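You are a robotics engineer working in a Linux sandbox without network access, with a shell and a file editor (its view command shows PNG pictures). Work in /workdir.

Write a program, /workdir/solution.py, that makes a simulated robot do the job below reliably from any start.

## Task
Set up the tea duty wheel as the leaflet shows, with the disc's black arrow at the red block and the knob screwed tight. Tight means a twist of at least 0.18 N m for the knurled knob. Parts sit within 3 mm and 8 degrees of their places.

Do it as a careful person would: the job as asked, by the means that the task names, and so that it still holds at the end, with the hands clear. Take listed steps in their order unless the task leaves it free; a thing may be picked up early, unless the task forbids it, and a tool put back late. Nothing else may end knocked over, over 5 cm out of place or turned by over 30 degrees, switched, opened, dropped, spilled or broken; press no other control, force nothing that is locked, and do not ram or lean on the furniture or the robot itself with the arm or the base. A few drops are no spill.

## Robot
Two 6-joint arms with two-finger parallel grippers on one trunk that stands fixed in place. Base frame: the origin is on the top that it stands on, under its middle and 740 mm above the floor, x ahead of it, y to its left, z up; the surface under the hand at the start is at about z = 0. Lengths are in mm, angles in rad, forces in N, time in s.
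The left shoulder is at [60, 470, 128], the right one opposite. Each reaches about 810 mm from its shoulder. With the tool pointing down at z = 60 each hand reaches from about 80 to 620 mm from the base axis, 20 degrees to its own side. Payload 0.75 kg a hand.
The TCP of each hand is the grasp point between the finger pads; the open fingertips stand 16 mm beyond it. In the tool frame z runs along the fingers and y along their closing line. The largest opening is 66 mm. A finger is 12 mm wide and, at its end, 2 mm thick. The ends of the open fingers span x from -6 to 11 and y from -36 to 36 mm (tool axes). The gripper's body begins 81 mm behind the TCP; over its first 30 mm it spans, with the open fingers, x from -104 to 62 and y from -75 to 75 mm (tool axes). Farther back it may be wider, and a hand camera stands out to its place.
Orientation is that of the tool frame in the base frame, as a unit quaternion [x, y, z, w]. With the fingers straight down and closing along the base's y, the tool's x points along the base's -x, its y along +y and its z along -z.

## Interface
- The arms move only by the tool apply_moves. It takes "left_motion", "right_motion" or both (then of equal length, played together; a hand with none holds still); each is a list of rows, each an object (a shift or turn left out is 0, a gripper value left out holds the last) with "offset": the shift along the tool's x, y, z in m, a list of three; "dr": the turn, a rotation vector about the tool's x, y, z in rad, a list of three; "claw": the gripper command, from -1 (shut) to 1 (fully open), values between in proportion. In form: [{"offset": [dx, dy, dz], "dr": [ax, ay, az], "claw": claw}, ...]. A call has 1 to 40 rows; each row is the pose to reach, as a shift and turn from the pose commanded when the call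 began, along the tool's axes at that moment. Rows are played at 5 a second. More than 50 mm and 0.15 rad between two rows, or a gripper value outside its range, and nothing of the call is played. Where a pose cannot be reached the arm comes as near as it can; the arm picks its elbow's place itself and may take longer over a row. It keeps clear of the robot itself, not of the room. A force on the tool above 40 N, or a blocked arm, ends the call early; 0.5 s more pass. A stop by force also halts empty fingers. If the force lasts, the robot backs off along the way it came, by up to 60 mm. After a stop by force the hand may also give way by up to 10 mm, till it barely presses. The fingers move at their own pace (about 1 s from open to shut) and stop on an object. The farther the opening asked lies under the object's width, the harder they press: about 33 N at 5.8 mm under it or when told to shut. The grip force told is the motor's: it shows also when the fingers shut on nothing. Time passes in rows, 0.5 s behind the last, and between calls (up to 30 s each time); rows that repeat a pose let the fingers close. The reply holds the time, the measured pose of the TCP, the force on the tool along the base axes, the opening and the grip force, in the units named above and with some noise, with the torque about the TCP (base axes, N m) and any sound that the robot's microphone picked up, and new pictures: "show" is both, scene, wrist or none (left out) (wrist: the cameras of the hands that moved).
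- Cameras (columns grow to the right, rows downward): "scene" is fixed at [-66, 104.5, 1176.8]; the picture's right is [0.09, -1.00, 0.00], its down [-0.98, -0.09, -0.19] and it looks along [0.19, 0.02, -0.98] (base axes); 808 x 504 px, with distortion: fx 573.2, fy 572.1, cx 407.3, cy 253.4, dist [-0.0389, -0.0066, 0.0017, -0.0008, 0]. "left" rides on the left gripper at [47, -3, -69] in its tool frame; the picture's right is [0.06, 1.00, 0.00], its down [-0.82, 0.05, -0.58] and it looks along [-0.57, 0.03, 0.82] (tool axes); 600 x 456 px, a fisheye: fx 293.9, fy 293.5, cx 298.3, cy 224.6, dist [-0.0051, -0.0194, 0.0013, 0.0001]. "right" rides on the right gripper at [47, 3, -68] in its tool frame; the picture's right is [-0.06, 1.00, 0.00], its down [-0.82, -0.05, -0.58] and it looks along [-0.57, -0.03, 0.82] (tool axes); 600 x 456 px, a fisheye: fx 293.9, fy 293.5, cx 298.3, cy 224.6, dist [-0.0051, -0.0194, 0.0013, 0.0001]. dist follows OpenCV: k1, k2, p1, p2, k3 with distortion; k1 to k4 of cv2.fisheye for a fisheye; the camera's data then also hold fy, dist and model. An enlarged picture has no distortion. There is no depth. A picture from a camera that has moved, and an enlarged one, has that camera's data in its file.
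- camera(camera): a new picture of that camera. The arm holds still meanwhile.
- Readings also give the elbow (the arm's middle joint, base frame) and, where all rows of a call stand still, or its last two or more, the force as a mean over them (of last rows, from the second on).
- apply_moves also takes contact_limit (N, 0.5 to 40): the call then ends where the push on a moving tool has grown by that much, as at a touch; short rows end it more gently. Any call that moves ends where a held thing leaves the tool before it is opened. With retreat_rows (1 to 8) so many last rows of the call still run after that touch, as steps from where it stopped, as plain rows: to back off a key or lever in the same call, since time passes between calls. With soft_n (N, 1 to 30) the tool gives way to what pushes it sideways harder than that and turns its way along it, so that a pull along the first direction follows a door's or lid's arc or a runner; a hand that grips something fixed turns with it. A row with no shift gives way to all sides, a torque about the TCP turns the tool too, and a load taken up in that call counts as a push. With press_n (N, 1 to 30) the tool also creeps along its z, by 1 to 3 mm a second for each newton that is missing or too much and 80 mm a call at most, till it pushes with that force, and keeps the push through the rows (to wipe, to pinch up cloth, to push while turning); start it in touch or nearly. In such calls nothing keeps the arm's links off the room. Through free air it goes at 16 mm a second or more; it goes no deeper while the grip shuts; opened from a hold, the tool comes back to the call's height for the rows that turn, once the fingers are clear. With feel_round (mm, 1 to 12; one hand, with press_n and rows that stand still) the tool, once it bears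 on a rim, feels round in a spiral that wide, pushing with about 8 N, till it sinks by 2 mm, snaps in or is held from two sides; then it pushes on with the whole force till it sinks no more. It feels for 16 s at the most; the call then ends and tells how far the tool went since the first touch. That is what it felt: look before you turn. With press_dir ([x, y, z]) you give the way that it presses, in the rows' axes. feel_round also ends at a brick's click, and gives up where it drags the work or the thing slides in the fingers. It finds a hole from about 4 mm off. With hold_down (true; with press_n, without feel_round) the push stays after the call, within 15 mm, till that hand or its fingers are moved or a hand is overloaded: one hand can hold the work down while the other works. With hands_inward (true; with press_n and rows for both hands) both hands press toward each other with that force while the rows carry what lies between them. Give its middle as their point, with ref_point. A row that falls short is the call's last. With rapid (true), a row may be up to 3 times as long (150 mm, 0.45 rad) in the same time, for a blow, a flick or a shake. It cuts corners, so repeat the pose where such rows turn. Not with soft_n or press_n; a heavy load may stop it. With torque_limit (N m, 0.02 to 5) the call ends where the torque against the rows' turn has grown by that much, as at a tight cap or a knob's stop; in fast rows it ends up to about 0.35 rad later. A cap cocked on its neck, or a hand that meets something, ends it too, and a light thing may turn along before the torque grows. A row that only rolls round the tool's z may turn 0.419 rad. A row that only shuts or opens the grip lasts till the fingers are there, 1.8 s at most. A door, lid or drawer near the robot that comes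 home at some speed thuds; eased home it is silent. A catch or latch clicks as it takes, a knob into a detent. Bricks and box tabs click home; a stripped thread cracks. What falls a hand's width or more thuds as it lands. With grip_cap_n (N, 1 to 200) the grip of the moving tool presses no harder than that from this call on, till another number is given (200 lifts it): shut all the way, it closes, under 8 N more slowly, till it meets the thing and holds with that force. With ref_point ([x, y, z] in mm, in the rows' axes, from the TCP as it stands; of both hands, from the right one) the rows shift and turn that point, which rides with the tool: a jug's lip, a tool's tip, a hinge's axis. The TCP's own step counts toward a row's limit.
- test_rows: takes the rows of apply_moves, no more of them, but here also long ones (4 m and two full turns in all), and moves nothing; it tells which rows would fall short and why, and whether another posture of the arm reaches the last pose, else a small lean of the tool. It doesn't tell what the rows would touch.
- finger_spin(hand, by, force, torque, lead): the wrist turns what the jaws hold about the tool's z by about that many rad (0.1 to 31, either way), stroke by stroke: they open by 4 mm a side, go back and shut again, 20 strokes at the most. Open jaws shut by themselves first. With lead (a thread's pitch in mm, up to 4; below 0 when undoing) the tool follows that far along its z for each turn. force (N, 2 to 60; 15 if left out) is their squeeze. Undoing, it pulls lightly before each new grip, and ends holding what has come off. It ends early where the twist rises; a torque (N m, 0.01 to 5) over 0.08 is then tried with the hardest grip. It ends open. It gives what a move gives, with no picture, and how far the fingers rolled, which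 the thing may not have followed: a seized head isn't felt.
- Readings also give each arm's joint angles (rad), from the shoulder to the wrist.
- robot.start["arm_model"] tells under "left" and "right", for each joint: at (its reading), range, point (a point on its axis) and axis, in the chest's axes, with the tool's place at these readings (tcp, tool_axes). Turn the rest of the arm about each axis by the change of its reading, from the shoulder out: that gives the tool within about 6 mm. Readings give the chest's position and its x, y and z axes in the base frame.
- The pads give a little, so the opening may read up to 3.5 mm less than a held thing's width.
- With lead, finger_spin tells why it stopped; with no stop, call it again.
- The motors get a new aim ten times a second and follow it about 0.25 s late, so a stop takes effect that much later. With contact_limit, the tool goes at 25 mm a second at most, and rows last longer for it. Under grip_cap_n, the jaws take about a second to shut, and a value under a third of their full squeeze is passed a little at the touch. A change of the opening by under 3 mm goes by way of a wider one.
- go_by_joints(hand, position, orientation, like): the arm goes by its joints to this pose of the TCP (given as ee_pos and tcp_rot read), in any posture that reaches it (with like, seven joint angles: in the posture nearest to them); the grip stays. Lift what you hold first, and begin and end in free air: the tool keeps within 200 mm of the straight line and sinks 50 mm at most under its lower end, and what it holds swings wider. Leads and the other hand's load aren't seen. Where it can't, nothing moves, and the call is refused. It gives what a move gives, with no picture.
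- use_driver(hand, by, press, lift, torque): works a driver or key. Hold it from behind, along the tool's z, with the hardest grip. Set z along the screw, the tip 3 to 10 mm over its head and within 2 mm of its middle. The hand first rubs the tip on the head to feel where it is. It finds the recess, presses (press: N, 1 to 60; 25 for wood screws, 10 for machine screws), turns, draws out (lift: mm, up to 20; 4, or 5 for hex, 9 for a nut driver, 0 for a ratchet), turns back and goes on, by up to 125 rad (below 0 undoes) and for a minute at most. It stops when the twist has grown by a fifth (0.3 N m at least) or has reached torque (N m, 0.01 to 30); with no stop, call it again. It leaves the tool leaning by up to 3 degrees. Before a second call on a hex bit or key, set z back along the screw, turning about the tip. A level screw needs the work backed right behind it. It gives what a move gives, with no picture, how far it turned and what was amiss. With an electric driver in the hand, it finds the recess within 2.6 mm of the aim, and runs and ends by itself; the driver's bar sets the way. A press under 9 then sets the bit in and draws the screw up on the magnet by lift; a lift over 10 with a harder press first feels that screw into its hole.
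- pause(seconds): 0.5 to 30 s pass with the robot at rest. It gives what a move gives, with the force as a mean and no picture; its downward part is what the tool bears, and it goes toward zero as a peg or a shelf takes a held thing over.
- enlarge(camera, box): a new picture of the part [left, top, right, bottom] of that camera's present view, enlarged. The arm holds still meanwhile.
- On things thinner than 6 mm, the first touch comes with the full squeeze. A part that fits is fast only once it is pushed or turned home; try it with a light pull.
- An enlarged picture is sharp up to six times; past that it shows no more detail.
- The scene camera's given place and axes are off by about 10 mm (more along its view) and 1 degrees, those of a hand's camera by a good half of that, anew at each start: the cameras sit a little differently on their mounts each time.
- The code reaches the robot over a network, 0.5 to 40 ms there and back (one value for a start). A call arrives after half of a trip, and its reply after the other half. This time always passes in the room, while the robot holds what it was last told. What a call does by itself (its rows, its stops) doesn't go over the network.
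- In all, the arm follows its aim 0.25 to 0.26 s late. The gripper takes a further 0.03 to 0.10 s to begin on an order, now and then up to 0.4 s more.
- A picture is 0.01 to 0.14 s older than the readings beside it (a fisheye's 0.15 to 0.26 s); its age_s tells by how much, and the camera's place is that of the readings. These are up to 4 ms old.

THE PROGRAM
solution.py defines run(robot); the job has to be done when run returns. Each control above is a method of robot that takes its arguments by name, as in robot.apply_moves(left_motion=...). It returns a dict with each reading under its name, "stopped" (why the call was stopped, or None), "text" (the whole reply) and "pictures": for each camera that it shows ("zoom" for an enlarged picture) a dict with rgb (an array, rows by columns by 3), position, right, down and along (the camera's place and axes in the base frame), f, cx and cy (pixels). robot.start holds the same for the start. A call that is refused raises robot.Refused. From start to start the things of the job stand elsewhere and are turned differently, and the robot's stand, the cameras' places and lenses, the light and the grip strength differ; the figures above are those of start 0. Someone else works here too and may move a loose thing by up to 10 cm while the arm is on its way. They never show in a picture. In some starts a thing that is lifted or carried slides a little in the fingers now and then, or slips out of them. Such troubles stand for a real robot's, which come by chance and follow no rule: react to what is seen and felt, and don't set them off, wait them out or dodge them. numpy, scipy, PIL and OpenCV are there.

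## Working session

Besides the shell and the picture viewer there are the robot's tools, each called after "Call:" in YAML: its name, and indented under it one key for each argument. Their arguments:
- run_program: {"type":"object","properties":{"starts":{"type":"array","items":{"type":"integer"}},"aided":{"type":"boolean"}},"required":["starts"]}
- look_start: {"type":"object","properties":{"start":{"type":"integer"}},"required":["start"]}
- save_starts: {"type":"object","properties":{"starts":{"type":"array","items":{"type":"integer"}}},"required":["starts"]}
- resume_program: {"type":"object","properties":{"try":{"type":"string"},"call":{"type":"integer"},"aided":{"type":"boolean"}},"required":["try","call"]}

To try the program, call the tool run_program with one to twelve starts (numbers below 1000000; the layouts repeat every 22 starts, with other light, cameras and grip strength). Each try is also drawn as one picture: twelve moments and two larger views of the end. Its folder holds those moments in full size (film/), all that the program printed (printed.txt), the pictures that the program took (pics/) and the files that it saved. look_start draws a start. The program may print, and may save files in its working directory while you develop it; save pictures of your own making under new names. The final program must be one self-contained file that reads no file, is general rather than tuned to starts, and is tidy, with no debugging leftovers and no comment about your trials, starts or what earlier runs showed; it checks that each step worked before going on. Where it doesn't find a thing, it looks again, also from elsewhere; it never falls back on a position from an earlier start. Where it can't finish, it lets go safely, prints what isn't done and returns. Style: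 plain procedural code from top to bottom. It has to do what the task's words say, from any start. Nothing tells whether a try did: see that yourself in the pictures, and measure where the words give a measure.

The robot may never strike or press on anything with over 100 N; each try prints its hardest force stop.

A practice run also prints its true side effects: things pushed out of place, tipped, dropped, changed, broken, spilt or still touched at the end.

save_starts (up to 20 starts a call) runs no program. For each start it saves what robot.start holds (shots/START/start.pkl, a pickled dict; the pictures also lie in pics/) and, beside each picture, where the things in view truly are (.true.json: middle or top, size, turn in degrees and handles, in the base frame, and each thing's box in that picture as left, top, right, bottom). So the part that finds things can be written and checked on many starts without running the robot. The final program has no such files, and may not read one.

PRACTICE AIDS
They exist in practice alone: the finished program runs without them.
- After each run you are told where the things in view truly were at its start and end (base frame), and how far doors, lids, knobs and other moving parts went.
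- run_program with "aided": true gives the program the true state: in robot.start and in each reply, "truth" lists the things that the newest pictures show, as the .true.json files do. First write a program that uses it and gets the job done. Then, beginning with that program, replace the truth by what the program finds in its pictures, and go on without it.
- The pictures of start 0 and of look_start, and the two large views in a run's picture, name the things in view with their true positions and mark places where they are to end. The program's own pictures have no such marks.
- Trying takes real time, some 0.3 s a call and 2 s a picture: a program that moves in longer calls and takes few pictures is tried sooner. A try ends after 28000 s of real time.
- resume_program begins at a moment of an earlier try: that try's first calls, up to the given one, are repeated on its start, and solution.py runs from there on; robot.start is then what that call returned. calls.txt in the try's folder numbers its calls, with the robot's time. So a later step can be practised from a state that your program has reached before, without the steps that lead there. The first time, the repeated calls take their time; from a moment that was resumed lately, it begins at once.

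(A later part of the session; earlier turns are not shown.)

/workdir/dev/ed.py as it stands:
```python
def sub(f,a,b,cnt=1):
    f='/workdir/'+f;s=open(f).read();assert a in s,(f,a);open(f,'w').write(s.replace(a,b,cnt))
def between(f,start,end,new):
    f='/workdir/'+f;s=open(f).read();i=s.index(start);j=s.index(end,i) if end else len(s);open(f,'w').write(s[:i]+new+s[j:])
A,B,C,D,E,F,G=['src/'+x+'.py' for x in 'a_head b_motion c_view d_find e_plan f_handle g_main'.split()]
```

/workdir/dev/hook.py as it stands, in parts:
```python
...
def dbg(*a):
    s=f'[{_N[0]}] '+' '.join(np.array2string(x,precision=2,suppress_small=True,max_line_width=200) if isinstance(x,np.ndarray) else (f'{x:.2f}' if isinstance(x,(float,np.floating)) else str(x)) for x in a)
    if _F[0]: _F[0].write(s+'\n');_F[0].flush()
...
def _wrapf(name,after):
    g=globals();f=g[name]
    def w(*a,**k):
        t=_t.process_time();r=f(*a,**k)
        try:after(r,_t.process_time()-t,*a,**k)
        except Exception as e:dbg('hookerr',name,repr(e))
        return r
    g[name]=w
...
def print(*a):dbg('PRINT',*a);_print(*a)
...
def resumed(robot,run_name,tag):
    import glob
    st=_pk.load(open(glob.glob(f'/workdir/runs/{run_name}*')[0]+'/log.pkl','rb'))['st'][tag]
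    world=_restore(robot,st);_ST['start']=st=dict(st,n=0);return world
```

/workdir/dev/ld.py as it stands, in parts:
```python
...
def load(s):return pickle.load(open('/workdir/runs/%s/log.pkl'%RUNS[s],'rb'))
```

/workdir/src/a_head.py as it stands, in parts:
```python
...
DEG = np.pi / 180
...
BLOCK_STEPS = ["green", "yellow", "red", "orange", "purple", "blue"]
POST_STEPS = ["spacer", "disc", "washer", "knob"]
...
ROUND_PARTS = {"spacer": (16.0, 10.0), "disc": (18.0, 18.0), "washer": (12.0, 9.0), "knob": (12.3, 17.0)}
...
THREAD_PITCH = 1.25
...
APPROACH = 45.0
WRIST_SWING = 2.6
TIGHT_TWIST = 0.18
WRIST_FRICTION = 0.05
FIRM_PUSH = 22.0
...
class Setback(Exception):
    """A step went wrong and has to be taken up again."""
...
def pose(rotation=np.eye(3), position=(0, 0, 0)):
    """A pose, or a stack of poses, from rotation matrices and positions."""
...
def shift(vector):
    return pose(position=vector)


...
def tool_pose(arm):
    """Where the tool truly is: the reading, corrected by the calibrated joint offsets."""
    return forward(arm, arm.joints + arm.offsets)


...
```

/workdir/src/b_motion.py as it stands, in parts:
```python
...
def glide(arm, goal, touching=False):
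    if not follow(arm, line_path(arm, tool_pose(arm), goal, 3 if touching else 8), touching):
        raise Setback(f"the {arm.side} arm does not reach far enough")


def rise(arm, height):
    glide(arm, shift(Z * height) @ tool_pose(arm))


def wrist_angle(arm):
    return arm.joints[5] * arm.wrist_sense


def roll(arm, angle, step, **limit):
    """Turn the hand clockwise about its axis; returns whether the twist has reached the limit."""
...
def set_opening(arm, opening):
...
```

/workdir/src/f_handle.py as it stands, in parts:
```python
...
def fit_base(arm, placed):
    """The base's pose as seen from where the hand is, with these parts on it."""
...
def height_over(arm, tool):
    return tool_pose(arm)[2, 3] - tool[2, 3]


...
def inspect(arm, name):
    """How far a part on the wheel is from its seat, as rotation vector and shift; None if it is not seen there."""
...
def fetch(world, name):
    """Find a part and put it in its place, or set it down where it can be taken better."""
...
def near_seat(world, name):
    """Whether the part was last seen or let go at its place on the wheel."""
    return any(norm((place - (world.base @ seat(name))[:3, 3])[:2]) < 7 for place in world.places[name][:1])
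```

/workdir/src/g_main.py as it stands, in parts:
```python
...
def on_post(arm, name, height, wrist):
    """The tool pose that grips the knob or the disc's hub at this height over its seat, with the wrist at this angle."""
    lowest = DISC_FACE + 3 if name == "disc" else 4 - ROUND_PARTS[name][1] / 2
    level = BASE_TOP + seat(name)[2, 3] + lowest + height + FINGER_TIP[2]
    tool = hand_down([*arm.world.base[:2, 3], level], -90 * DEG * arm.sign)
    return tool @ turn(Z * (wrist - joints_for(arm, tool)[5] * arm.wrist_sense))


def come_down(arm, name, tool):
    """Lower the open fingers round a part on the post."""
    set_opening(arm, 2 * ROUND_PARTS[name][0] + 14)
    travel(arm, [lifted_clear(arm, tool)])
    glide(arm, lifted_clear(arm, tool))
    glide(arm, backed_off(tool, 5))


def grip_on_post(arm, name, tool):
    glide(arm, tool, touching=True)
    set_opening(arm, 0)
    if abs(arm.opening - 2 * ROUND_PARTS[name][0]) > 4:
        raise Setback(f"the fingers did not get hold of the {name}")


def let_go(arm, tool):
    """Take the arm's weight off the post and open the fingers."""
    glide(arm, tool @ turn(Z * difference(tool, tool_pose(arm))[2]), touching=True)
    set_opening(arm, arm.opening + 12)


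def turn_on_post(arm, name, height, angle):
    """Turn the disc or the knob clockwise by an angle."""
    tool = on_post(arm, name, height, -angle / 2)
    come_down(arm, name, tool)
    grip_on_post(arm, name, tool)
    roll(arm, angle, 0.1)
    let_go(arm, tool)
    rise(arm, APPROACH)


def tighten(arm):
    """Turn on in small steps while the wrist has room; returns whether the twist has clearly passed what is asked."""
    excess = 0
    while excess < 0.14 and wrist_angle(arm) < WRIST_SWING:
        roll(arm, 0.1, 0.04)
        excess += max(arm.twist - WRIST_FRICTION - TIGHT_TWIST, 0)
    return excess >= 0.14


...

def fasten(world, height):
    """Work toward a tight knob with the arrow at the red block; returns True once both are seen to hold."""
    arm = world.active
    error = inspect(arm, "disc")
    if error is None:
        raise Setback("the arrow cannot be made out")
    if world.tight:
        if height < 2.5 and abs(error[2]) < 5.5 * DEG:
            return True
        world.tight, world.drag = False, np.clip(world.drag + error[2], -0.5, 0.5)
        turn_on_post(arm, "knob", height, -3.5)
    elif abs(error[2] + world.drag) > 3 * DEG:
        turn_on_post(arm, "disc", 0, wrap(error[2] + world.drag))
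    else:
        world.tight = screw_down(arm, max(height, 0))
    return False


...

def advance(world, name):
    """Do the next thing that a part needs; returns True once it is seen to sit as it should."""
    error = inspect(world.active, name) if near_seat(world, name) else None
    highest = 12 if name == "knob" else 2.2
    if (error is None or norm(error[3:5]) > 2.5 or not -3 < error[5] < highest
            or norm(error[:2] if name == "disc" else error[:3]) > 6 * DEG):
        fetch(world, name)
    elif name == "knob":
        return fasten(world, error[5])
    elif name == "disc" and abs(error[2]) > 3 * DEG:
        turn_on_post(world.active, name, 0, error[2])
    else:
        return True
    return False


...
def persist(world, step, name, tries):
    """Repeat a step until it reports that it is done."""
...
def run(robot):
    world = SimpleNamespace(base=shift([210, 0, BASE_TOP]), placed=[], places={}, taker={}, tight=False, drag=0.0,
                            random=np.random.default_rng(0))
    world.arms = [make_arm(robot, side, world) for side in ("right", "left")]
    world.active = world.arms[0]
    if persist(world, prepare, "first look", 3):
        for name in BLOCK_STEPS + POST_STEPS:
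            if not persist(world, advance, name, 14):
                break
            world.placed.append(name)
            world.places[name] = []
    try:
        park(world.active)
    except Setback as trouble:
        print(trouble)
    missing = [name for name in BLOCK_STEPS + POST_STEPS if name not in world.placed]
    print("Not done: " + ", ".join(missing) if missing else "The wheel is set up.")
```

```bash
cd /workdir; cut -c1-130 runs/025*/dbg.txt | head -150
```

```text
[0] /workdir/runs/021_start98
[6]   base [217.22  21.51  26.31] 179.75 0.08 share 0.88 160
[12]   base [217.06  21.34  25.58] -180.00 0.06 share 0.96 170
[12] inspect knob [ 5.85  2.71  0.   -0.32  0.82  7.91] share 0.68 122
[23] fit_part knob 0.94 169 [216.83  20.64  79.59] near [218.05  21.43  78.82] tilt 0.21 3.15
[23] CHECKPOINT knob_put
[29]   base [217.23  20.82  26.04] -179.91 0.11 share 0.96 206
[35]   base [217.33  21.04  26.36] 179.88 0.07 share 0.91 190
[35] inspect knob [ 0.77 -0.67  0.    0.38  0.27  8.29] share 0.83 150
[41]   base [216.94  21.11  25.92] 179.90 0.09 share 0.90 176
[47]   base [217.03  20.8   26.15] -179.94 0.20 share 0.94 184
[47] inspect disc [ 0.06  0.42 -0.2  -0.16  0.4  -0.75] share 0.43 126
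[53]   roll 0.01 False q 2.59 [217.26  21.7   98.29] 38.90 twist -0.01 [0.1, [0.2, 0.02, -0.01], [0.5, 0.6, 1.6]] []
[54]   touch [ 0.26  0.05  0.19 -0.55 -0.48 -1.08]
[56]   touch [ 0.09  0.07 -0.    0.08 -0.13 -3.8 ]
[57]   roll 4.00 False q -1.40 [216.59  20.57  90.57] 23.90 twist 0.11 [22.3, [0.24, 0.22, 0.11], [0.2, -0.7, 8.2]] []
[58]   touch [-0.04  0.11  0.   -0.62  0.33  0.82]
[60]   roll -4.00 False q 2.59 [216.88  20.58  91.68] 35.80 twist -0.04 [0.0, [-0.01, -0.05, -0.04], [-0.6, 2.3, 0.3]] []
[61]   touch [-0.01 -0.16  0.19 -0.13 -0.48  0.92]
[63]   touch [ 0.11  0.23 -0.    0.17  0.27 -3.29]
[64]   roll 4.00 False q -1.39 [216.89  20.56  87.08] 24.80 twist 0.07 [21.9, [0.18, 0.13, 0.07], [0.4, -3.1, 6.6]] []
[65]   touch [-0.13 -0.03  0.36 -0.22  0.22  3.52]
[67]   roll -3.99 False q 2.60 [218.48  20.98  90.98] 36.70 twist -0.01 [0.0, [-0.07, -0.02, -0.01], [-0.4, 2.3, 0.3]] []
[68]   touch [-0.01 -0.16 -0.22 -0.07 -1.11  0.12]
[70]   touch [ 0.09  0.07 -0.16  0.09 -0.02 -3.6 ]
[71]   roll 4.00 False q -1.39 [216.89  20.56  88.08] 24.80 twist 0.04 [22.0, [0.15, 0.19, 0.04], [-0.7, 0.4, 7.3]] []
[72]   touch [ 0.01 -0.11  0.11 -0.27  0.3   1.82]
[74]   roll -3.99 False q 2.60 [216.58  22.86  86.78] 36.70 twist 0.03 [0.0, [0.03, 0.06, 0.03], [-0.4, 0.5, 0.2]] []
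[75]   touch [ 0.01  0.   -0.06  0.33  0.53  2.53]
[77]   touch [ 0.02  0.16 -0.    0.2  -0.03 -3.6 ]
[78]   roll 4.00 False q -1.39 [217.2   20.35  84.98] 23.90 twist 0.02 [21.8, [0.27, -0.01, 0.02], [0.7, 0.1, 8.6]] []
[79]   touch [ 0.85  0.32  0.    0.7  -2.8   3.63]
[81]   roll -3.99 False q 2.60 [217.38  21.18  92.07] 35.80 twist -0.02 [0.0, [0.15, -0.01, -0.02], [2.1, -3.5, -1.1]] []
[82]   touch [ 0.42  0.6  -0.06  2.22 -0.95 -3.05]
[84]   touch [ 0.02  0.16 -0.    0.12 -0.14 -4.  ]
[85] STOPPED apply_moves stopped in row 6 (left hand): the torque grew by the amount asked; the commanded pose is now the measured
[85]   roll 4.00 True q 1.99 [210.3   18.94  90.98] 23.20 twist -0.05 [21.6, [-0.02, 0.02, -0.05], [0.4, -1.0, -0.2]] []
[86]   roll 0.10 False q 1.92 [209.99  19.34  90.88] 23.20 twist 0.04 [21.6, [-0.27, -0.11, 0.04], [-0.7, 4.3, -1.9]] []
[87]   roll 0.10 False q 1.82 [209.99  20.04  90.98] 23.20 twist 0.11 [22.1, [0.03, 0.06, 0.11], [0.7, -2.1, 4.4]] []
[88]   roll 0.10 False q 1.72 [209.59  20.54  90.98] 23.20 twist 0.08 [22.1, [-0.11, 0.0, 0.08], [-1.4, 4.3, 1.2]] []
[89]   roll 0.10 False q 1.62 [209.38  20.93  90.89] 23.20 twist 0.02 [22.1, [-0.18, 0.0, 0.02], [-3.6, 8.5, -0.4]] []
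[90]   roll 0.10 False q 1.52 [209.08  21.33  90.79] 23.20 twist 0.04 [22.3, [0.36, 0.06, 0.04], [-0.7, -0.2, 7.0]] []
[91]   roll 0.10 False q 1.42 [208.97  22.13  90.69] 23.20 twist 0.10 [22.3, [0.25, 0.02, 0.1], [-1.5, 3.1, 5.7]] []
[92]   roll 0.10 False q 1.32 [208.97  22.62  90.7 ] 23.20 twist 0.08 [22.4, [0.15, 0.02, 0.08], [-1.4, 5.5, 4.6]] []
[93]   roll 0.10 False q 1.21 [209.07  23.22  90.9 ] 23.20 twist 0.04 [22.1, [-0.08, 0.01, 0.04], [-3.3, 9.0, 1.0]] []
[94]   roll 0.10 False q 1.12 [209.16  23.73  90.9 ] 23.20 twist 0.12 [21.6, [-0.03, 0.05, 0.12], [-2.9, 11.2, 0.3]] []
[95]   roll 0.10 False q 1.02 [209.36  24.33  90.6 ] 23.20 twist 0.12 [22.1, [0.27, 0.15, 0.12], [-2.7, 3.9, 8.7]] []
[96]   roll 0.10 False q 0.93 [209.66  24.73  90.6 ] 23.20 twist 0.10 [21.9, [0.26, 0.16, 0.1], [-2.2, 7.6, 4.5]] []
[97]   roll 0.10 False q 0.83 [210.36  24.93  90.69] 23.20 twist 0.14 [21.8, [0.26, 0.13, 0.14], [-2.8, 7.2, 7.1]] []
[98]   roll 0.10 False q 0.71 [210.85  25.33  90.9 ] 23.20 twist 0.12 [22.0, [0.05, -0.12, 0.12], [-3.4, 12.1, 4.2]] []
[99]   roll 0.10 False q 0.62 [211.55  25.64  90.9 ] 23.20 twist 0.08 [21.9, [0.18, -0.02, 0.08], [-4.5, 12.6, 2.0]] []
[100]   roll 0.10 False q 0.51 [212.25  25.93  90.5 ] 23.20 twist 0.07 [22.0, [0.28, -0.03, 0.07], [-3.2, 11.7, 2.1]] []
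[101]   roll 0.10 False q 0.42 [212.95  26.04  90.49] 23.20 twist 0.07 [21.6, [0.32, -0.06, 0.07], [-2.6, 10.9, 2.8]] []
[102]   roll 0.10 False q 0.31 [213.45  26.24  90.59] 23.20 twist 0.04 [21.4, [0.35, -0.05, 0.04], [-1.1, 7.6, 4.7]] []
[103]   roll 0.10 False q 0.21 [213.95  26.44  90.49] 23.20 twist 0.06 [22.0, [0.31, -0.03, 0.06], [-2.1, 10.0, 4.0]] []
[104]   roll 0.10 False q 0.11 [214.65  26.45  90.59] 23.20 twist 0.01 [21.9, [0.28, 0.01, 0.01], [-2.4, 11.1, 2.8]] []
[105]   roll 0.10 False q 0.01 [215.55  26.15  90.59] 23.20 twist 0.03 [21.9, [0.22, -0.02, 0.03], [-1.2, 11.1, 0.8]] []
[106]   roll 0.10 False q -0.09 [215.95  26.45  90.69] 23.20 twist 0.01 [22.2, [0.29, 0.07, 0.01], [-0.6, 10.0, 0.4]] []
[107]   roll 0.10 False q -0.19 [216.65  26.35  90.49] 23.20 twist 0.02 [22.0, [0.29, 0.06, 0.02], [0.6, 6.1, 5.6]] []
[108]   roll 0.10 False q -0.29 [217.25  26.66  90.29] 23.20 twist 0.02 [21.5, [0.26, 0.08, 0.02], [-0.7, 8.0, 4.9]] []
[109]   roll 0.10 False q -0.39 [217.85  26.16  90.18] 23.20 twist 0.01 [22.1, [0.3, 0.1, 0.01], [1.8, 3.4, 7.4]] []
[110]   roll 0.10 False q -0.49 [218.35  25.96  90.28] 23.20 twist 0.04 [21.9, [-0.18, 0.0, 0.04], [-1.6, 12.3, -2.2]] []
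[111]   roll 0.10 False q -0.59 [219.25  25.67  90.38] 23.20 twist 0.03 [21.7, [0.08, -0.03, 0.03], [-0.5, 10.7, -1.9]] []
[112]   roll 0.10 False q -0.69 [219.76  25.37  90.38] 23.20 twist 0.07 [21.8, [-0.07, 0.13, 0.07], [-1.9, 11.2, -2.5]] []
[113]   roll 0.10 False q -0.79 [220.16  25.07  90.28] 23.20 twist 0.01 [22.1, [0.29, 0.08, 0.01], [2.0, 4.7, 0.7]] []
[114]   roll 0.10 False q -0.88 [220.56  24.78  90.17] 23.20 twist 0.06 [22.1, [0.2, 0.21, 0.06], [0.9, 3.4, 0.2]] []
[115]   roll 0.10 False q -0.98 [221.07  24.68  90.07] 23.20 twist 0.04 [22.1, [-0.14, -0.08, 0.04], [0.1, 8.5, -4.7]] []
[116]   roll 0.10 False q -1.09 [221.17  24.18  90.07] 23.20 twist 0.06 [21.8, [0.07, 0.08, 0.06], [2.4, 2.8, -3.4]] []
[117]   roll 0.10 False q -1.18 [221.37  23.58  90.37] 23.20 twist 0.06 [22.1, [0.02, 0.04, 0.06], [1.8, 4.1, -3.3]] []
[118]   roll 0.10 False q -1.28 [221.18  22.88  89.97] 23.20 twist 0.07 [21.9, [0.1, 0.03, 0.07], [1.5, 2.8, -3.4]] []
[119]   roll 0.10 False q -1.38 [221.38  22.38  89.97] 23.20 twist 0.05 [22.2, [0.31, 0.08, 0.05], [4.9, -2.4, -0.1]] []
[120]   roll 0.10 False q -1.49 [221.58  21.78  89.97] 23.20 twist 0.09 [21.4, [-0.04, -0.1, 0.09], [1.9, 0.0, -4.6]] []
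[121]   roll 0.10 False q -1.59 [220.79  21.58  90.16] 23.20 twist 0.05 [21.8, [-0.1, -0.14, 0.05], [3.1, 0.9, -3.7]] []
[122]   roll 0.10 False q -1.69 [219.89  20.98  90.17] 23.20 twist 0.06 [21.7, [0.34, 0.05, 0.06], [4.3, -6.3, 0.7]] []
[123]   roll 0.10 False q -1.79 [219.39  20.77  89.77] 23.20 twist 0.05 [22.2, [-0.12, -0.17, 0.05], [2.1, -0.9, -3.9]] []
[124]   roll 0.10 False q -1.88 [218.59  20.57  89.77] 23.20 twist 0.05 [22.3, [-0.2, -0.07, 0.05], [2.1, 0.4, -5.1]] []
[125]   roll 0.10 False q -1.99 [217.49  20.37  90.07] 23.20 twist 0.06 [22.2, [-0.2, -0.14, 0.06], [2.5, 0.3, -5.9]] []
[126]   roll 0.10 False q -2.08 [217.3   19.87  90.07] 23.20 twist 0.10 [21.9, [0.11, 0.07, 0.1], [2.4, -3.1, -1.6]] []
[127]   roll 0.10 False q -2.18 [216.8   19.57  90.06] 23.20 twist 0.11 [22.0, [0.11, 0.08, 0.11], [3.4, -4.8, -0.6]] []
[128]   roll 0.10 False q -2.28 [216.1   19.36  89.96] 23.20 twist 0.04 [22.2, [0.15, 0.08, 0.04], [4.5, -8.3, -0.8]] []
[129]   roll 0.10 False q -2.38 [215.2   19.26  89.97] 23.20 twist 0.08 [22.0, [0.04, -0.01, 0.08], [2.9, -4.1, -1.3]] []
[130]   roll 0.10 False q -2.49 [214.81  18.76  89.97] 23.20 twist 0.07 [21.8, [0.04, -0.03, 0.07], [1.3, -2.2, -2.2]] []
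[131]   roll 0.10 False q -2.58 [213.8   18.76  90.07] 23.20 twist 0.07 [22.3, [-0.03, -0.07, 0.07], [1.5, -2.2, -1.7]] []
[132]   roll 0.10 False q -2.69 [213.31  18.36  90.07] 23.20 twist 0.08 [21.7, [0.06, 0.03, 0.08], [0.6, -5.3, -0.8]] []
[133]   touch [-0.49  0.66 -0.   -0.64  4.46 -1.75]
[135]   roll -5.29 False q 2.59 [215.18  20.86  90.78] 35.60 twist -0.03 [0.9, [-0.11, 0.03, -0.03], [-2.5, 3.4, -0.7]] []
[136]   touch [-0.08  0.5  -0.45  1.53  1.69 -3.62]
[138]   touch [ 0.25  0.62 -0.57  0.65  0.37 -3.88]
[139]   roll 4.00 False q -1.38 [212.39  20.94  89.07] 23.90 twist 0.03 [22.0, [-0.05, 0.01, 0.03], [-1.5, 4.4, -0.3]] []
[140]   touch [-0.13 -0.5   0.11 -3.9  -2.24 -1.92]
[142]   roll -3.98 False q 2.60 [215.88  21.46  91.28] 36.20 twist -0.03 [0.8, [-0.05, -0.08, -0.03], [-1.3, 6.5, -1.1]] []
[143]   touch [ 0.03  0.74 -0.13  1.27  1.03 -4.6 ]
[145]   touch [ 0.14  0.39 -0.5  -0.03  0.03 -3.99]
[146]   roll 4.00 False q -1.38 [211.7   20.53  89.87] 23.90 twist 0.03 [21.9, [0.07, 0.09, 0.03], [-0.2, 1.5, 1.0]] []
[147]   touch [-0.55 -0.72 -0.   -4.82 -2.01 -3.5 ]
[149]   roll -3.99 False q 2.59 [216.18  21.37  92.07] 36.40 twist -0.04 [0.7, [0.19, 0.06, -0.04], [-2.5, 2.1, 1.9]] []
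[150]   touch [ 0.23  1.03 -0.06  1.75  0.91 -6.39]
[152]   touch [ 0.23  0.46 -0.5   0.1   0.1  -3.99]
[153]   roll 4.00 False q -1.39 [212.    20.04  90.57] 24.80 twist -0.02 [22.2, [0.14, 0.02, -0.02], [0.7, 0.1, 1.2]] []
[154]   touch [-0.74 -0.4  -0.23 -3.94 -1.51 -5.09]
[156]   roll -3.99 False q 2.60 [216.48  21.47  91.37] 36.50 twist 0.01 [0.2, [0.07, 0.12, 0.01], [-1.5, 4.2, 0.9]] []
[157]   touch [ 0.41  1.17 -0.55  2.17  0.5  -6.08]
[159]   touch [ 0.28  0.78 -0.81 -0.    0.   -3.89]
[160]   roll 4.00 False q -1.37 [211.9   20.03  89.57] 23.90 twist 0.08 [22.1, [0.11, 0.06, 0.08], [-0.5, 1.8, 2.4]] []
[161]   touch [-0.68 -0.63 -0.01 -4.85 -1.54 -4.79]
[163]   roll -3.97 False q 2.60 [216.29  20.76  90.47] 36.20 twist -0.03 [0.2, [0.22, 0.03, -0.03], [-0.5, 0.1, 0.9]] []
[164]   touch [ 0.33  0.53 -0.55  0.64  0.56 -6.27]
[166]   touch [ 0.07  0.48 -0.48  0.07  0.08 -4.  ]
[167]   roll 4.00 False q -1.37 [211.01  19.24  89.06] 25.00 twist 0.07 [21.5, [0.1, 0.14, 0.07], [0.6, -2.0, 1.6]] []
[168]   touch [-0.65 -0.27  0.11 -5.98 -1.33 -5.07]
[170]   roll -3.97 False q 2.60 [217.39  20.66  89.37] 37.30 twist -0.04 [0.9, [0.03, 0.07, -0.04], [-1.7, 0.8, 0.9]] []
[171]   touch [ 0.35  0.69 -0.23  0.43 -0.32 -5.96]
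[173]   touch [ 0.39  0.44 -0.65  0.05 -0.02 -3.89]
[174]   roll 4.00 False q -1.38 [211.31  19.53  88.26] 23.90 twist 0.03 [22.1, [-0.02, -0.06, 0.03], [-1.3, 3.1, 0.1]] []
[175]   touch [-0.74 -0.4  -0.   -5.63 -1.32 -5.06]
[177]   roll -3.98 False q 2.59 [216.5   19.96  88.77] 36.20 twist -0.01 [0.8, [0.16, 0.03, -0.01], [0.7, -3.4, 2.4]] []
[178]   touch [ 0.28  0.78 -0.23  1.01  0.36 -5.37]
[180]   touch [ 0.32  0.53 -0.41 -0.04  0.01 -3.89]
[181] STOPPED apply_moves stopped in row 11 (left hand): the torque grew by the amount asked; the commanded pose is now the measur
[181]   roll 4.00 True q 1.41 [210.21  18.92  87.87] 23.90 twist -0.12 [22.2, [-0.13, -0.04, -0.12], [-0.6, 3.2, 0.0]] []
[182]   roll 0.10 False q 1.34 [210.31  18.92  87.97] 23.90 twist 0.10 [22.0, [-0.09, -0.07, 0.1], [-0.5, 3.0, -0.2]] []
[183]   roll 0.10 False q 1.25 [210.21  18.92  87.97] 23.90 twist 0.16 [21.8, [0.26, 0.12, 0.16], [-0.2, -1.1, 2.5]] []
[184]   roll 0.10 False q 1.16 [209.91  18.92  87.87] 24.10 twist 0.19 [22.4, [0.22, 0.09, 0.19], [-0.5, -0.3, 3.4]] []
[185]   roll 0.10 False q 1.05 [209.51  19.21  87.57] 24.30 twist 0.23 [22.6, [0.33, 0.04, 0.23], [1.1, -1.9, 3.7]] []
[186]   roll 0.10 False q 0.96 [208.3   19.61  87.67] 24.50 twist 0.20 [22.0, [0.27, 0.06, 0.2], [-0.7, -1.8, 2.9]] []
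[187]   roll 0.10 False q 0.85 [207.6   20.21  87.88] 24.10 twist 0.25 [22.0, [0.04, 0.02, 0.25], [-2.1, 2.6, -1.0]] []
[188]   roll 0.10 False q 0.76 [207.39  21.21  87.48] 23.90 twist 0.22 [22.3, [0.28, 0.14, 0.22], [-1.6, 2.3, 5.1]] []
[189]   roll 0.10 False q 0.65 [206.79  22.    87.58] 23.40 twist 0.21 [21.9, [0.19, -0.06, 0.21], [-2.3, 3.7, 6.4]] []
[190]   roll 0.10 False q 0.56 [206.38  22.6   87.59] 23.20 twist 0.24 [21.6, [0.35, -0.02, 0.24], [-3.0, 4.6, 5.7]] []
[191]   roll 0.10 False q 0.47 [206.38  23.1   87.48] 22.90 twist 0.32 [22.2, [0.11, -0.1, 0.32], [-4.6, 10.4, 0.9]] []
[192]   roll 0.10 False q 0.38 [206.98  23.3   87.49] 22.90 twist 0.46 [21.6, [0.38, 0.08, 0.46], [-2.7, 6.6, 4.7]] []
[193]   touch [ 0.48  0.34  0.21  7.93 -6.32 -4.29]
[195] SCREWED True
[201] hunt_base 0.88 171 [212.02  17.95  25.92] 176.90 0.84
[201]   base [212.02  17.95  25.92] 176.90 0.36 share 0.88 171
[207] hunt_base 0.82 169 [212.22  18.25  25.67] 176.77 1.06
[207]   base [212.22  18.25  25.67] 176.77 0.17 share 0.82 169
[207] inspect knob [ 0.86  1.17  0.   -0.38  0.4   1.86] share 0.93 167
[213]   base [212.24  17.81  25.62] 176.84 0.03 share 0.92 157
[219]   base [212.    17.58  25.98] 176.84 0.01 share 0.92 163
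[219] inspect disc [-0.2   0.26 -2.88  0.55 -0.02 -0.51] share 0.54 144
[219] INSTALLED knob True 18.18
[219] CHECKPOINT knob
[219] True
```

```bash
cd /workdir; cat > /tmp/gf.py <<'E'
import pickle,glob,numpy as np
for d in sorted(glob.glob('/workdir/runs/0[12]*')):
    try:D=pickle.load(open(d+'/log.pkl','rb'))
    except Exception: continue
    o=[]
    for s in('right','left'):
        f=[r[s+'_gripper_force'] for n,k,r in D['log'] if s+'_gripper_force' in r and r[s+'_gripper_force']>10]
        o.append(round(float(np.median(f)),1) if f else None)
    if any(o):print(d.split('/')[-1],o,end='; ')
E
./py /tmp/gf.py; grep -h "inspect disc" runs/021*/dbg.txt | cut -c1-90 | head -60; cut -c1-110 runs/024*/dbg.txt | tail -32
```

```text
011_start2 [None, 24.0]; 013_start2 [24.1, None]; 015_start2 [23.5, None]; 016_start2 [24.0, None]; 017_start2 [23.6, None]; 018_start44 [None, 32.9]; 018_start45 [33.0, 33.0]; 018_start47 [21.1, 21.0]; 018_start48 [33.0, 33.0]; 018_start50 [None, 33.0]; 018_start51 [27.0, 27.0]; 018_start53 [None, 28.0]; 018_start55 [32.9, 32.9]; 019_start67 [27.0, None]; 019_start69 [21.0, None]; 019_start72 [33.0, None]; 019_start75 [33.0, 33.0]; 020_start72 [33.1, None]; 021_start100 [32.0, 32.0]; 021_start102 [33.0, 33.1]; 021_start107 [25.0, 25.0]; 021_start88 [33.0, 32.9]; 021_start89 [28.0, 28.0]; 021_start92 [33.0, 33.0]; 021_start94 [33.0, 33.0]; 021_start95 [None, 23.9]; 021_start96 [24.0, 24.0]; 021_start97 [33.1, 33.0]; 021_start98 [22.0, 22.0]; 021_start99 [33.0, 33.0]; 023_start95 [None, 23.9]; 024_start100 [31.9, None]; 025_start98 [None, 22.0]; 026_start98 [22.0, None]; [600] inspect disc [ 0.02  0.17 -0.65  0.12 -0.59  0.25] share 0.47 133
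[724] inspect disc [ 0.84 -0.2   0.12  0.5  -0.45 -0.36] share 0.48 128
[810] inspect disc [ 0.27  0.31 -0.56  0.84  0.06 -0.06] share 0.48 131
[583] inspect disc [-0.4  -0.4  -0.09 -0.61 -0.62 -0.26] share 0.43 124
[754] inspect disc [-0.26  0.13  0.09 -0.16 -0.52 -0.15] share 0.37 103
[840] inspect disc [-0.38 -0.24 -1.58 -0.3  -0.5   0.37] share 0.36 102
[1016] inspect disc [-0.03  0.1  -0.03 -0.31  0.35 -1.31] share 0.34 94
[1185] inspect disc [ 0.14  0.33 -0.14 -0.08  0.5   0.08] share 0.36 95
[1273] inspect disc [-0.32  1.14 -1.47  0.44  0.92 -0.07] share 0.45 121
[632] inspect disc [-0.22 -0.52  0.22  0.22 -0.28 -0.3 ] share 0.49 135
[746] inspect disc None share 0.43 113
[771] inspect disc None share 0.53 140
[796] inspect disc [-0.34 -0.32 -0.02 -0.23 -0.26 -0.73] share 0.47 125
[884] inspect disc None share 0.34 90
[909] inspect disc None share 0.33 87
[934] inspect disc None share 0.32 85
[959] inspect disc None share 0.44 118
[984] inspect disc None share 0.51 134
[1009] inspect disc None share 0.35 94
[1034] inspect disc None share 0.54 142
[1059] inspect disc None share 0.36 95
[1084] inspect disc [ -0.22  -0.12 -60.96  -0.47  -0.47  -1.03] share 0.51 135
[1119] inspect disc [  0.76  -0.57 -61.16  -0.44  -0.47   0.51] share 0.39 103
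[560] inspect disc [ 0.08 -0.1  -0.3  -0.54 -0.13 -0.8 ] share 0.47 131
[672] inspect disc [ 0.66  0.55 -0.02  0.08 -0.26  0.1 ] share 0.45 120
[764] inspect disc [ 0.09 -0.17 -2.04 -0.24 -0.03 -0.11] share 0.57 154
[613] inspect disc [ 0.36 -0.28 -0.15 -0.16 -0.24 -0.18] share 0.49 137
[726] inspect disc None share 0.48 127
[751] inspect disc [-0.17 -0.18 -0.47 -0.18 -0.18  0.03] share 0.45 121
[839] inspect disc [-0.23  0.24 -2.58  0.38  0.03  0.25] share 0.27 71
[569] inspect disc None share 0.43 120
[624] inspect disc [ 0.09 -0.41 -0.04 -0.01 -0.15 -0.09] share 0.43 123
[837] inspect disc [-0.18  0.06  0.54  0.44  0.07 -0.99] share 0.47 127
[931] inspect disc [ 0.5   0.77 -0.66  0.97 -0.02 -0.41] share 0.49 131
[562] inspect disc [-0.33 -0.35 -0.78 -0.84 -0.01 -0.77] share 0.37 104
[1035] inspect disc None share 0.51 137
[1060] inspect disc None share 0.51 135
[1085] inspect disc [ 0.31 -0.2  -1.68 -0.83 -0.21 -0.55] share 0.38 101
[1173] inspect disc None share 0.45 119
[1198] inspect disc [ 0.74 -0.6  -2.77 -0.46 -0.25  0.15] share 0.39 104
[680] inspect disc None share 0.40 110
[732] inspect disc [ 0.03 -0.66 -0.16 -0.29 -0.2   0.58] share 0.35 97
[1372] inspect disc [-0.23 -0.19 -0.   -0.07 -0.25  0.02] share 0.66 178
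[1458] inspect disc [-0.39 -0.61 -1.25  0.03  0.21  0.35] share 0.32 87
[697] inspect disc [ 0.02 -0.13  0.21  0.01  0.65 -0.15] share 0.48 132
[811] inspect disc None share 0.46 122
[836] inspect disc [-0.58  0.28 -0.29 -0.24  0.55 -0.24] share 0.35 94
[930] inspect disc [-0.08  0.09 -2.03 -0.09  0.24 -0.46] share 0.39 103
[570] inspect disc [-0.08 -0.61 -0.18 -0.99 -0.21 -0.74] share 0.32 87
[685] inspect disc None share 0.36 96
[710] inspect disc [-0.34  0.4  -0.48 -0.24 -0.07 -0.61] share 0.74 199
[798] inspect disc [ 0.69 -0.77 -2.36 -0.59 -0.47  0.28] share 0.35 93
[81]   roll -3.99 False q -2.59 [220.93  19.94  85.47] 36.80 twist -0.02 [0.1, [-0.12, 0.09, -0.02], [0.0, -1.
[82]   touch [-0.04 -0.09  0.12 -0.57  0.6   0.07]
[84]   touch [ 0.25  0.33 -0.14  0.02  0.15 -3.96]
[85]   roll 4.00 False q 1.39 [221.04  20.84  84.97] 24.60 twist 0.01 [32.1, [0.25, -0.11, 0.01], [-0.9, -1.3,
[86]   touch [-0.3  -0.04 -0.12 -0.76  0.    0.82]
[88]   roll -3.99 False q -2.59 [220.33  20.64  85.4 ] 36.50 twist -0.01 [0.1, [0.14, 0.02, -0.01], [-1.5, -5.
[89]   touch [ 0.06 -0.04 -0.13 -0.16  0.42 -0.44]
[91]   touch [ 0.11  0.4   0.   -0.13  0.14 -3.95]
[92]   roll 4.00 False q 1.38 [220.12  20.84  84.37] 23.70 twist 0.08 [32.3, [-0.04, 0.03, 0.08], [0.0, -0.2, 
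[93]   touch [-0.42 -0.15 -0.12  0.23 -0.27  0.61]
[95]   roll -3.98 False q -2.59 [221.65  20.54  85.52] 35.80 twist -0.04 [0.0, [-0.04, -0.02, -0.04], [-1.6, -
[96]   touch [ 0.14  0.1   0.23  0.87  1.24 -1.25]
[98]   touch [ 0.22  0.43 -0.1   0.02 -0.02 -3.97]
[99] STOPPED apply_moves stopped in row 4 (right hand): the torque grew by the amount asked; the commanded pos
[99]   roll 4.00 True q -2.37 [221.92  21.75  84.73] 23.70 twist -0.13 [32.4, [-0.07, 0.14, -0.13], [-0.5, -1.
[100]   roll 0.10 False q -2.30 [221.92  21.65  84.82] 23.70 twist 0.14 [31.9, [0.18, -0.06, 0.14], [-1.2, -4.
[101]   roll 0.10 False q -2.21 [221.91  21.45  84.8 ] 23.70 twist 0.20 [32.1, [-0.11, -0.15, 0.2], [1.3, 1.5,
[102]   roll 0.10 False q -2.11 [222.11  21.36  84.8 ] 23.70 twist 0.24 [31.8, [-0.02, -0.18, 0.25], [-0.2, 0.
[103]   roll 0.10 False q -2.02 [222.32  21.26  84.81] 23.70 twist 0.30 [32.2, [-0.05, -0.13, 0.3], [0.8, 0.0,
[104]   roll 0.10 False q -1.92 [223.13  21.16  84.81] 24.00 twist 0.27 [31.8, [0.09, -0.2, 0.28], [-0.3, -3.9
[105]   roll 0.10 False q -1.82 [224.16  20.86  84.91] 23.70 twist 0.29 [31.9, [-0.07, -0.11, 0.29], [1.6, 1.9
[106]   touch [ 0.28 -0.07 -0.23  4.01 -0.2  -0.77]
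[108] SCREWED True
[114]   base [220.05  20.52  25.75] -179.35 0.08 share 0.89 172
[120]   base [220.34  20.52  25.42] -179.34 0.05 share 0.92 182
[120] inspect knob [ 0.29 -0.    0.    0.48 -0.43  1.19] share 0.98 177
[126]   base [220.13  20.5   25.55] -179.35 0.10 share 0.95 162
[132]   base [220.53  21.01  25.73] -179.35 0.09 share 0.88 155
[132] inspect disc [ 1.06 -0.69 -1.4   0.34 -0.02 -0.11] share 0.47 129
[132] INSTALLED knob True 8.79
[132] CHECKPOINT knob
[132] True
```

```bash
cd /workdir; cat > /tmp/e1.py <<'E'
from ed import *
between(G,'def grip_on_post','def turn_on_post','''def grip_on_post(arm, name, tool):
    glide(arm, tool, touching=name == "disc")
    set_opening(arm, 0)
    if abs(arm.opening - 2 * ROUND_PARTS[name][0]) > 4:
        raise Setback(f"the fingers did not get hold of the {name}")


def let_go(arm, tool):
    """Take the arm's weight off the post and open the fingers."""
    glide(arm, shift(-Z * height_over(arm, tool)) @ tool_pose(arm), touching=True)
    set_opening(arm, arm.opening + 12)


''')
between(G,'def tighten','def fasten','''def grip_knob(arm, height, depth):
    """Centre the open fingers anew and shut them with the knob this far toward the pads' middle; returns that pose.

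    A light push down keeps the base from turning along.
    """
    roll(arm, -WRIST_SWING - wrist_angle(arm), 0.4)
    glide(arm, on_post(arm, "knob", height + 6, -WRIST_SWING))
    arm.world.base = fit_base(arm, BLOCK_STEPS + POST_STEPS)
    tool = on_post(arm, "knob", height, -WRIST_SWING) @ shift(-X * depth)
    grip_on_post(arm, "knob", tool)
    glide(arm, shift(-Z * 4) @ tool_pose(arm), touching=True)
    return tool


def tighten(arm):
    """Turn on in a few small steps; returns the greatest twist felt on the knob."""
    twists = [0]
    while len(twists) < 8 and max(twists) < 1.6 * TIGHT_TWIST:
        roll(arm, 0.1, 0.04)
        twists.append(arm.twist - WRIST_FRICTION)
    return max(twists)


def screw_down(arm, height):
    """Turn the knob stroke by stroke; returns whether three grips have felt it tight."""
    twist, firm_grips = 0, 0
    come_down(arm, "knob", on_post(arm, "knob", height, -WRIST_SWING))
    for _ in range(18):
        snug = twist > 0.75 * TIGHT_TWIST
        tool = grip_knob(arm, height, 2.5 * snug)
        twist = tighten(arm) if snug or roll(arm, 2 * WRIST_SWING - 1.2, 0.12, torque_limit=0.1) else 0
        firm_grips += twist > TIGHT_TWIST
        height = max(0, height - THREAD_PITCH * (wrist_angle(arm) + WRIST_SWING) / (2 * np.pi))
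        let_go(arm, tool)
        if firm_grips == 3:
            break
    rise(arm, APPROACH)
    return firm_grips == 3


''')
between(G,'def advance','    elif name == "knob":','''def seated(world, name):
    """A part's offset from its seat, if one of two looks finds it there; else None."""
    highest = 12 if name == "knob" else 2.2
    for _ in range(2 if near_seat(world, name) else 0):
        error = inspect(world.active, name)
        if (error is not None and norm(error[3:5]) < 2.5 and -3 < error[5] < highest
                and norm(error[:2] if name == "disc" else error[:3]) < 6 * DEG):
            return error
    return None


def advance(world, name):
    """Do the next thing that a part needs; returns True once it is seen to sit as it should."""
    error = seated(world, name)
    if error is None:
        fetch(world, name)
''')
sub(A,'WRIST_FRICTION = 0.05','WRIST_FRICTION = 0.04')
sub(G,'advance, name, 14','advance, name, 16')
E
./py /tmp/e1.py
cat > dev/x_knob.py <<'E'
def BODY(robot):
    import glob
    for d in glob.glob('/workdir/runs/021_*')+glob.glob('/workdir/runs/019_*'):
        D=_pk.load(open(d+'/log.pkl','rb'))
        if 'knob_put' in D['st'] and abs(D['log'][D['st']['knob_put']['n']-1][2]['time']-robot.start['time'])<.2:break
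    dbg(d)
    world=resumed(robot,d.split('/')[-1],'knob_put')
    def truth():
        r=robot.camera(camera=world.active.side);T={t['name'].split()[-1]:t for t in r.get('truth',[])}
        return {k:T[k]['yaw'] for k in ('base','knob','washer','disc') if k in T},T.get('base',{}).get('centre')
    _wrapf('tighten',lambda r,t,arm:dbg('TIGHTEN',r,truth()))
    dbg(persist(world,advance,'knob',14))
E
./mk dev/x_knob.py; grep -h "CHECKPOINT knob_put" runs/019_start69/dbg.txt runs/021_start98/dbg.txt runs/021_start88/dbg.txt
```

```text
[776] CHECKPOINT knob_put
[787] CHECKPOINT knob_put
[722] CHECKPOINT knob_put
```

Call:
resume_program:
  try: "019_start69"
  call: 776
  aided: true

```text
start 69: the program ran to its end; ended at 1270 s after 488 calls; force stops 0; side effects: none; picture: runs/027_start69/film.png
truly, at the start (base frame, mm): wheel base middle [202.0, 27.0, 43.0], turned 97.0 degrees; red name block middle [230.0, 185.0, 23.0], turned -82.0 degrees; yellow name block middle [174.0, 275.0, 23.0], turned -136.0 degrees; green name block middle [284.0, 212.0, 23.0], turned 76.0 degrees; blue name block middle [150.0, 185.0, 23.0], turned -95.0 degrees; purple name block middle [313.0, 301.0, 23.0], turned -131.0 degrees; orange name block middle [177.0, 385.0, 23.0], turned 113.0 degrees; black spacer middle [-15.0, -148.0, 5.0], turned 154.0 degrees; duty disc middle [254.0, -184.0, 19.0], turned 66.0 degrees; pink washer middle [18.0, -75.0, 5.0], turned -124.0 degrees; knurled knob middle [185.0, -309.0, 19.0], turned -103.0 degrees; teal work board middle [270.0, 20.0, 5.0], turned -90.0 degrees; tea duty wheel leaflet middle [543.0, 420.0, 133.0], turned -90.0 degrees
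truly, at the end (base frame, mm): wheel base middle [202.0, 27.0, 43.0], turned 97.0 degrees; red name block middle [230.0, 185.0, 23.0], turned -82.0 degrees; yellow name block middle [174.0, 275.0, 23.0], turned -136.0 degrees; green name block middle [284.0, 212.0, 23.0], turned 76.0 degrees; blue name block middle [150.0, 185.0, 23.0], turned -95.0 degrees; purple name block middle [313.0, 301.0, 23.0], turned -131.0 degrees; orange name block middle [177.0, 385.0, 23.0], turned 113.0 degrees; duty disc middle [202.0, 27.0, 45.0], turned -83.0 degrees; pink washer middle [202.0, 26.0, 59.0], turned -3.0 degrees; knurled knob middle [202.0, 27.0, 78.0], turned 118.0 degrees; teal work board middle [270.0, 20.0, 5.0], turned -90.0 degrees; tea duty wheel leaflet middle [543.0, 420.0, 133.0], turned -90.0 degrees
knob: the wheel base cannot be made out
knob: the wheel base cannot be made out
knob: the wheel base cannot be made out
knob: the wheel base cannot be made out
knob: the wheel base cannot be made out
knob: the wheel base cannot be made out
knob: the wheel base cannot be made out
knob: the wheel base cannot be made out
knob: the wheel base cannot be made out
knob: the wheel base cannot be made out
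knob: the wheel base cannot be made out
knob: the wheel base cannot be made out
knob: the wheel base cannot be made out
knob: the wheel base cannot be made out
calls 488 wall 706 cpu 52
```

```bash
cd /workdir; cut -c1-130 runs/027*/dbg.txt | head -20; cat > /tmp/e2.py <<'E'
from ed import *
sub(G,'fit_base(arm, BLOCK_STEPS + POST_STEPS)','fit_base(arm, arm.world.placed + ["knob"])')
E
./py /tmp/e2.py; ./mk dev/x_knob.py
```

```text
[0] /workdir/runs/019_start69
[6]   base [199.81  26.4   25.75] -173.06 0.14 share 0.97 312
[12]   base [199.76  26.17  25.79] -173.00 0.13 share 0.93 299
[12] inspect knob [-1.66 -1.56  0.    0.25 -0.36  7.44] share 0.69 124
[18]   base [199.61  26.41  25.91] -173.09 0.09 share 0.94 268
[24]   base [199.85  26.19  25.7 ] -172.97 0.19 share 0.89 245
[24] inspect disc [-0.33  0.43  0.3   0.61 -0.12  0.97] share 0.43 116
[32]   roll 0.01 False q -2.60 [200.38  27.41  96.25] 38.40 twist -0.00 [0.0, [-0.04, 0.07, 0.0], [0.1, 0.4, 3.3]] []
[35] hunt_base 0.41 58 [200.25  29.26  16.42] -143.41 0.59
[35] PRINT knob: the wheel base cannot be made out
[42]   base [200.14  26.07  25.98] -173.04 0.18 share 0.98 308
[48]   base [200.15  26.49  26.04] -172.99 0.11 share 0.96 302
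[48] inspect knob [ 1.09  0.13  0.    0.33 -0.03  7.71] share 0.85 153
[54]   base [199.89  26.32  25.94] -173.14 0.06 share 0.97 279
[60]   base [199.86  26.35  26.09] -173.08 0.23 share 0.98 274
[60] inspect disc [ 0.01 -0.26  0.1   0.16  0.15 -0.59] share 0.85 234
[66]   roll 0.00 False q -2.60 [199.88  25.71  96.25] 38.40 twist -0.03 [0.1, [-0.12, 0.06, -0.03], [0.5, 1.0, 3.6]] []
[69] hunt_base 0.39 59 [198.13  24.52   6.07] -143.43 0.69
[69] PRINT knob: the wheel base cannot be made out
[76]   base [199.92  26.34  25.94] -173.08 0.13 share 0.94 305
```

Call:
resume_program:
  try: "019_start69"
  call: 776
  aided: true

```text
start 69: the program ran to its end; ended at 1022 s after 198 calls; force stops 0; side effects: none; picture: runs/028_start69/film.png
truly, at the start (base frame, mm): wheel base middle [202.0, 27.0, 43.0], turned 97.0 degrees; red name block middle [230.0, 185.0, 23.0], turned -82.0 degrees; yellow name block middle [174.0, 275.0, 23.0], turned -136.0 degrees; green name block middle [284.0, 212.0, 23.0], turned 76.0 degrees; blue name block middle [150.0, 185.0, 23.0], turned -95.0 degrees; purple name block middle [313.0, 301.0, 23.0], turned -131.0 degrees; orange name block middle [177.0, 385.0, 23.0], turned 113.0 degrees; black spacer middle [-15.0, -148.0, 5.0], turned 154.0 degrees; duty disc middle [254.0, -184.0, 19.0], turned 66.0 degrees; pink washer middle [18.0, -75.0, 5.0], turned -124.0 degrees; knurled knob middle [185.0, -309.0, 19.0], turned -103.0 degrees; teal work board middle [270.0, 20.0, 5.0], turned -90.0 degrees; tea duty wheel leaflet middle [543.0, 420.0, 133.0], turned -90.0 degrees
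truly, at the end (base frame, mm): wheel base middle [202.0, 28.0, 43.0], turned 97.0 degrees; red name block middle [230.0, 185.0, 23.0], turned -82.0 degrees; yellow name block middle [174.0, 275.0, 23.0], turned -136.0 degrees; green name block middle [284.0, 212.0, 23.0], turned 76.0 degrees; blue name block middle [150.0, 185.0, 23.0], turned -95.0 degrees; purple name block middle [313.0, 301.0, 23.0], turned -132.0 degrees; orange name block middle [177.0, 385.0, 23.0], turned 113.0 degrees; duty disc middle [202.0, 28.0, 45.0], turned -85.0 degrees; pink washer middle [202.0, 27.0, 58.0], turned -7.0 degrees; knurled knob middle [202.0, 28.0, 71.0], turned -135.0 degrees; teal work board middle [270.0, 21.0, 5.0], turned -90.0 degrees; tea duty wheel leaflet middle [543.0, 420.0, 133.0], turned -90.0 degrees
calls 198 wall 601 cpu 11
```

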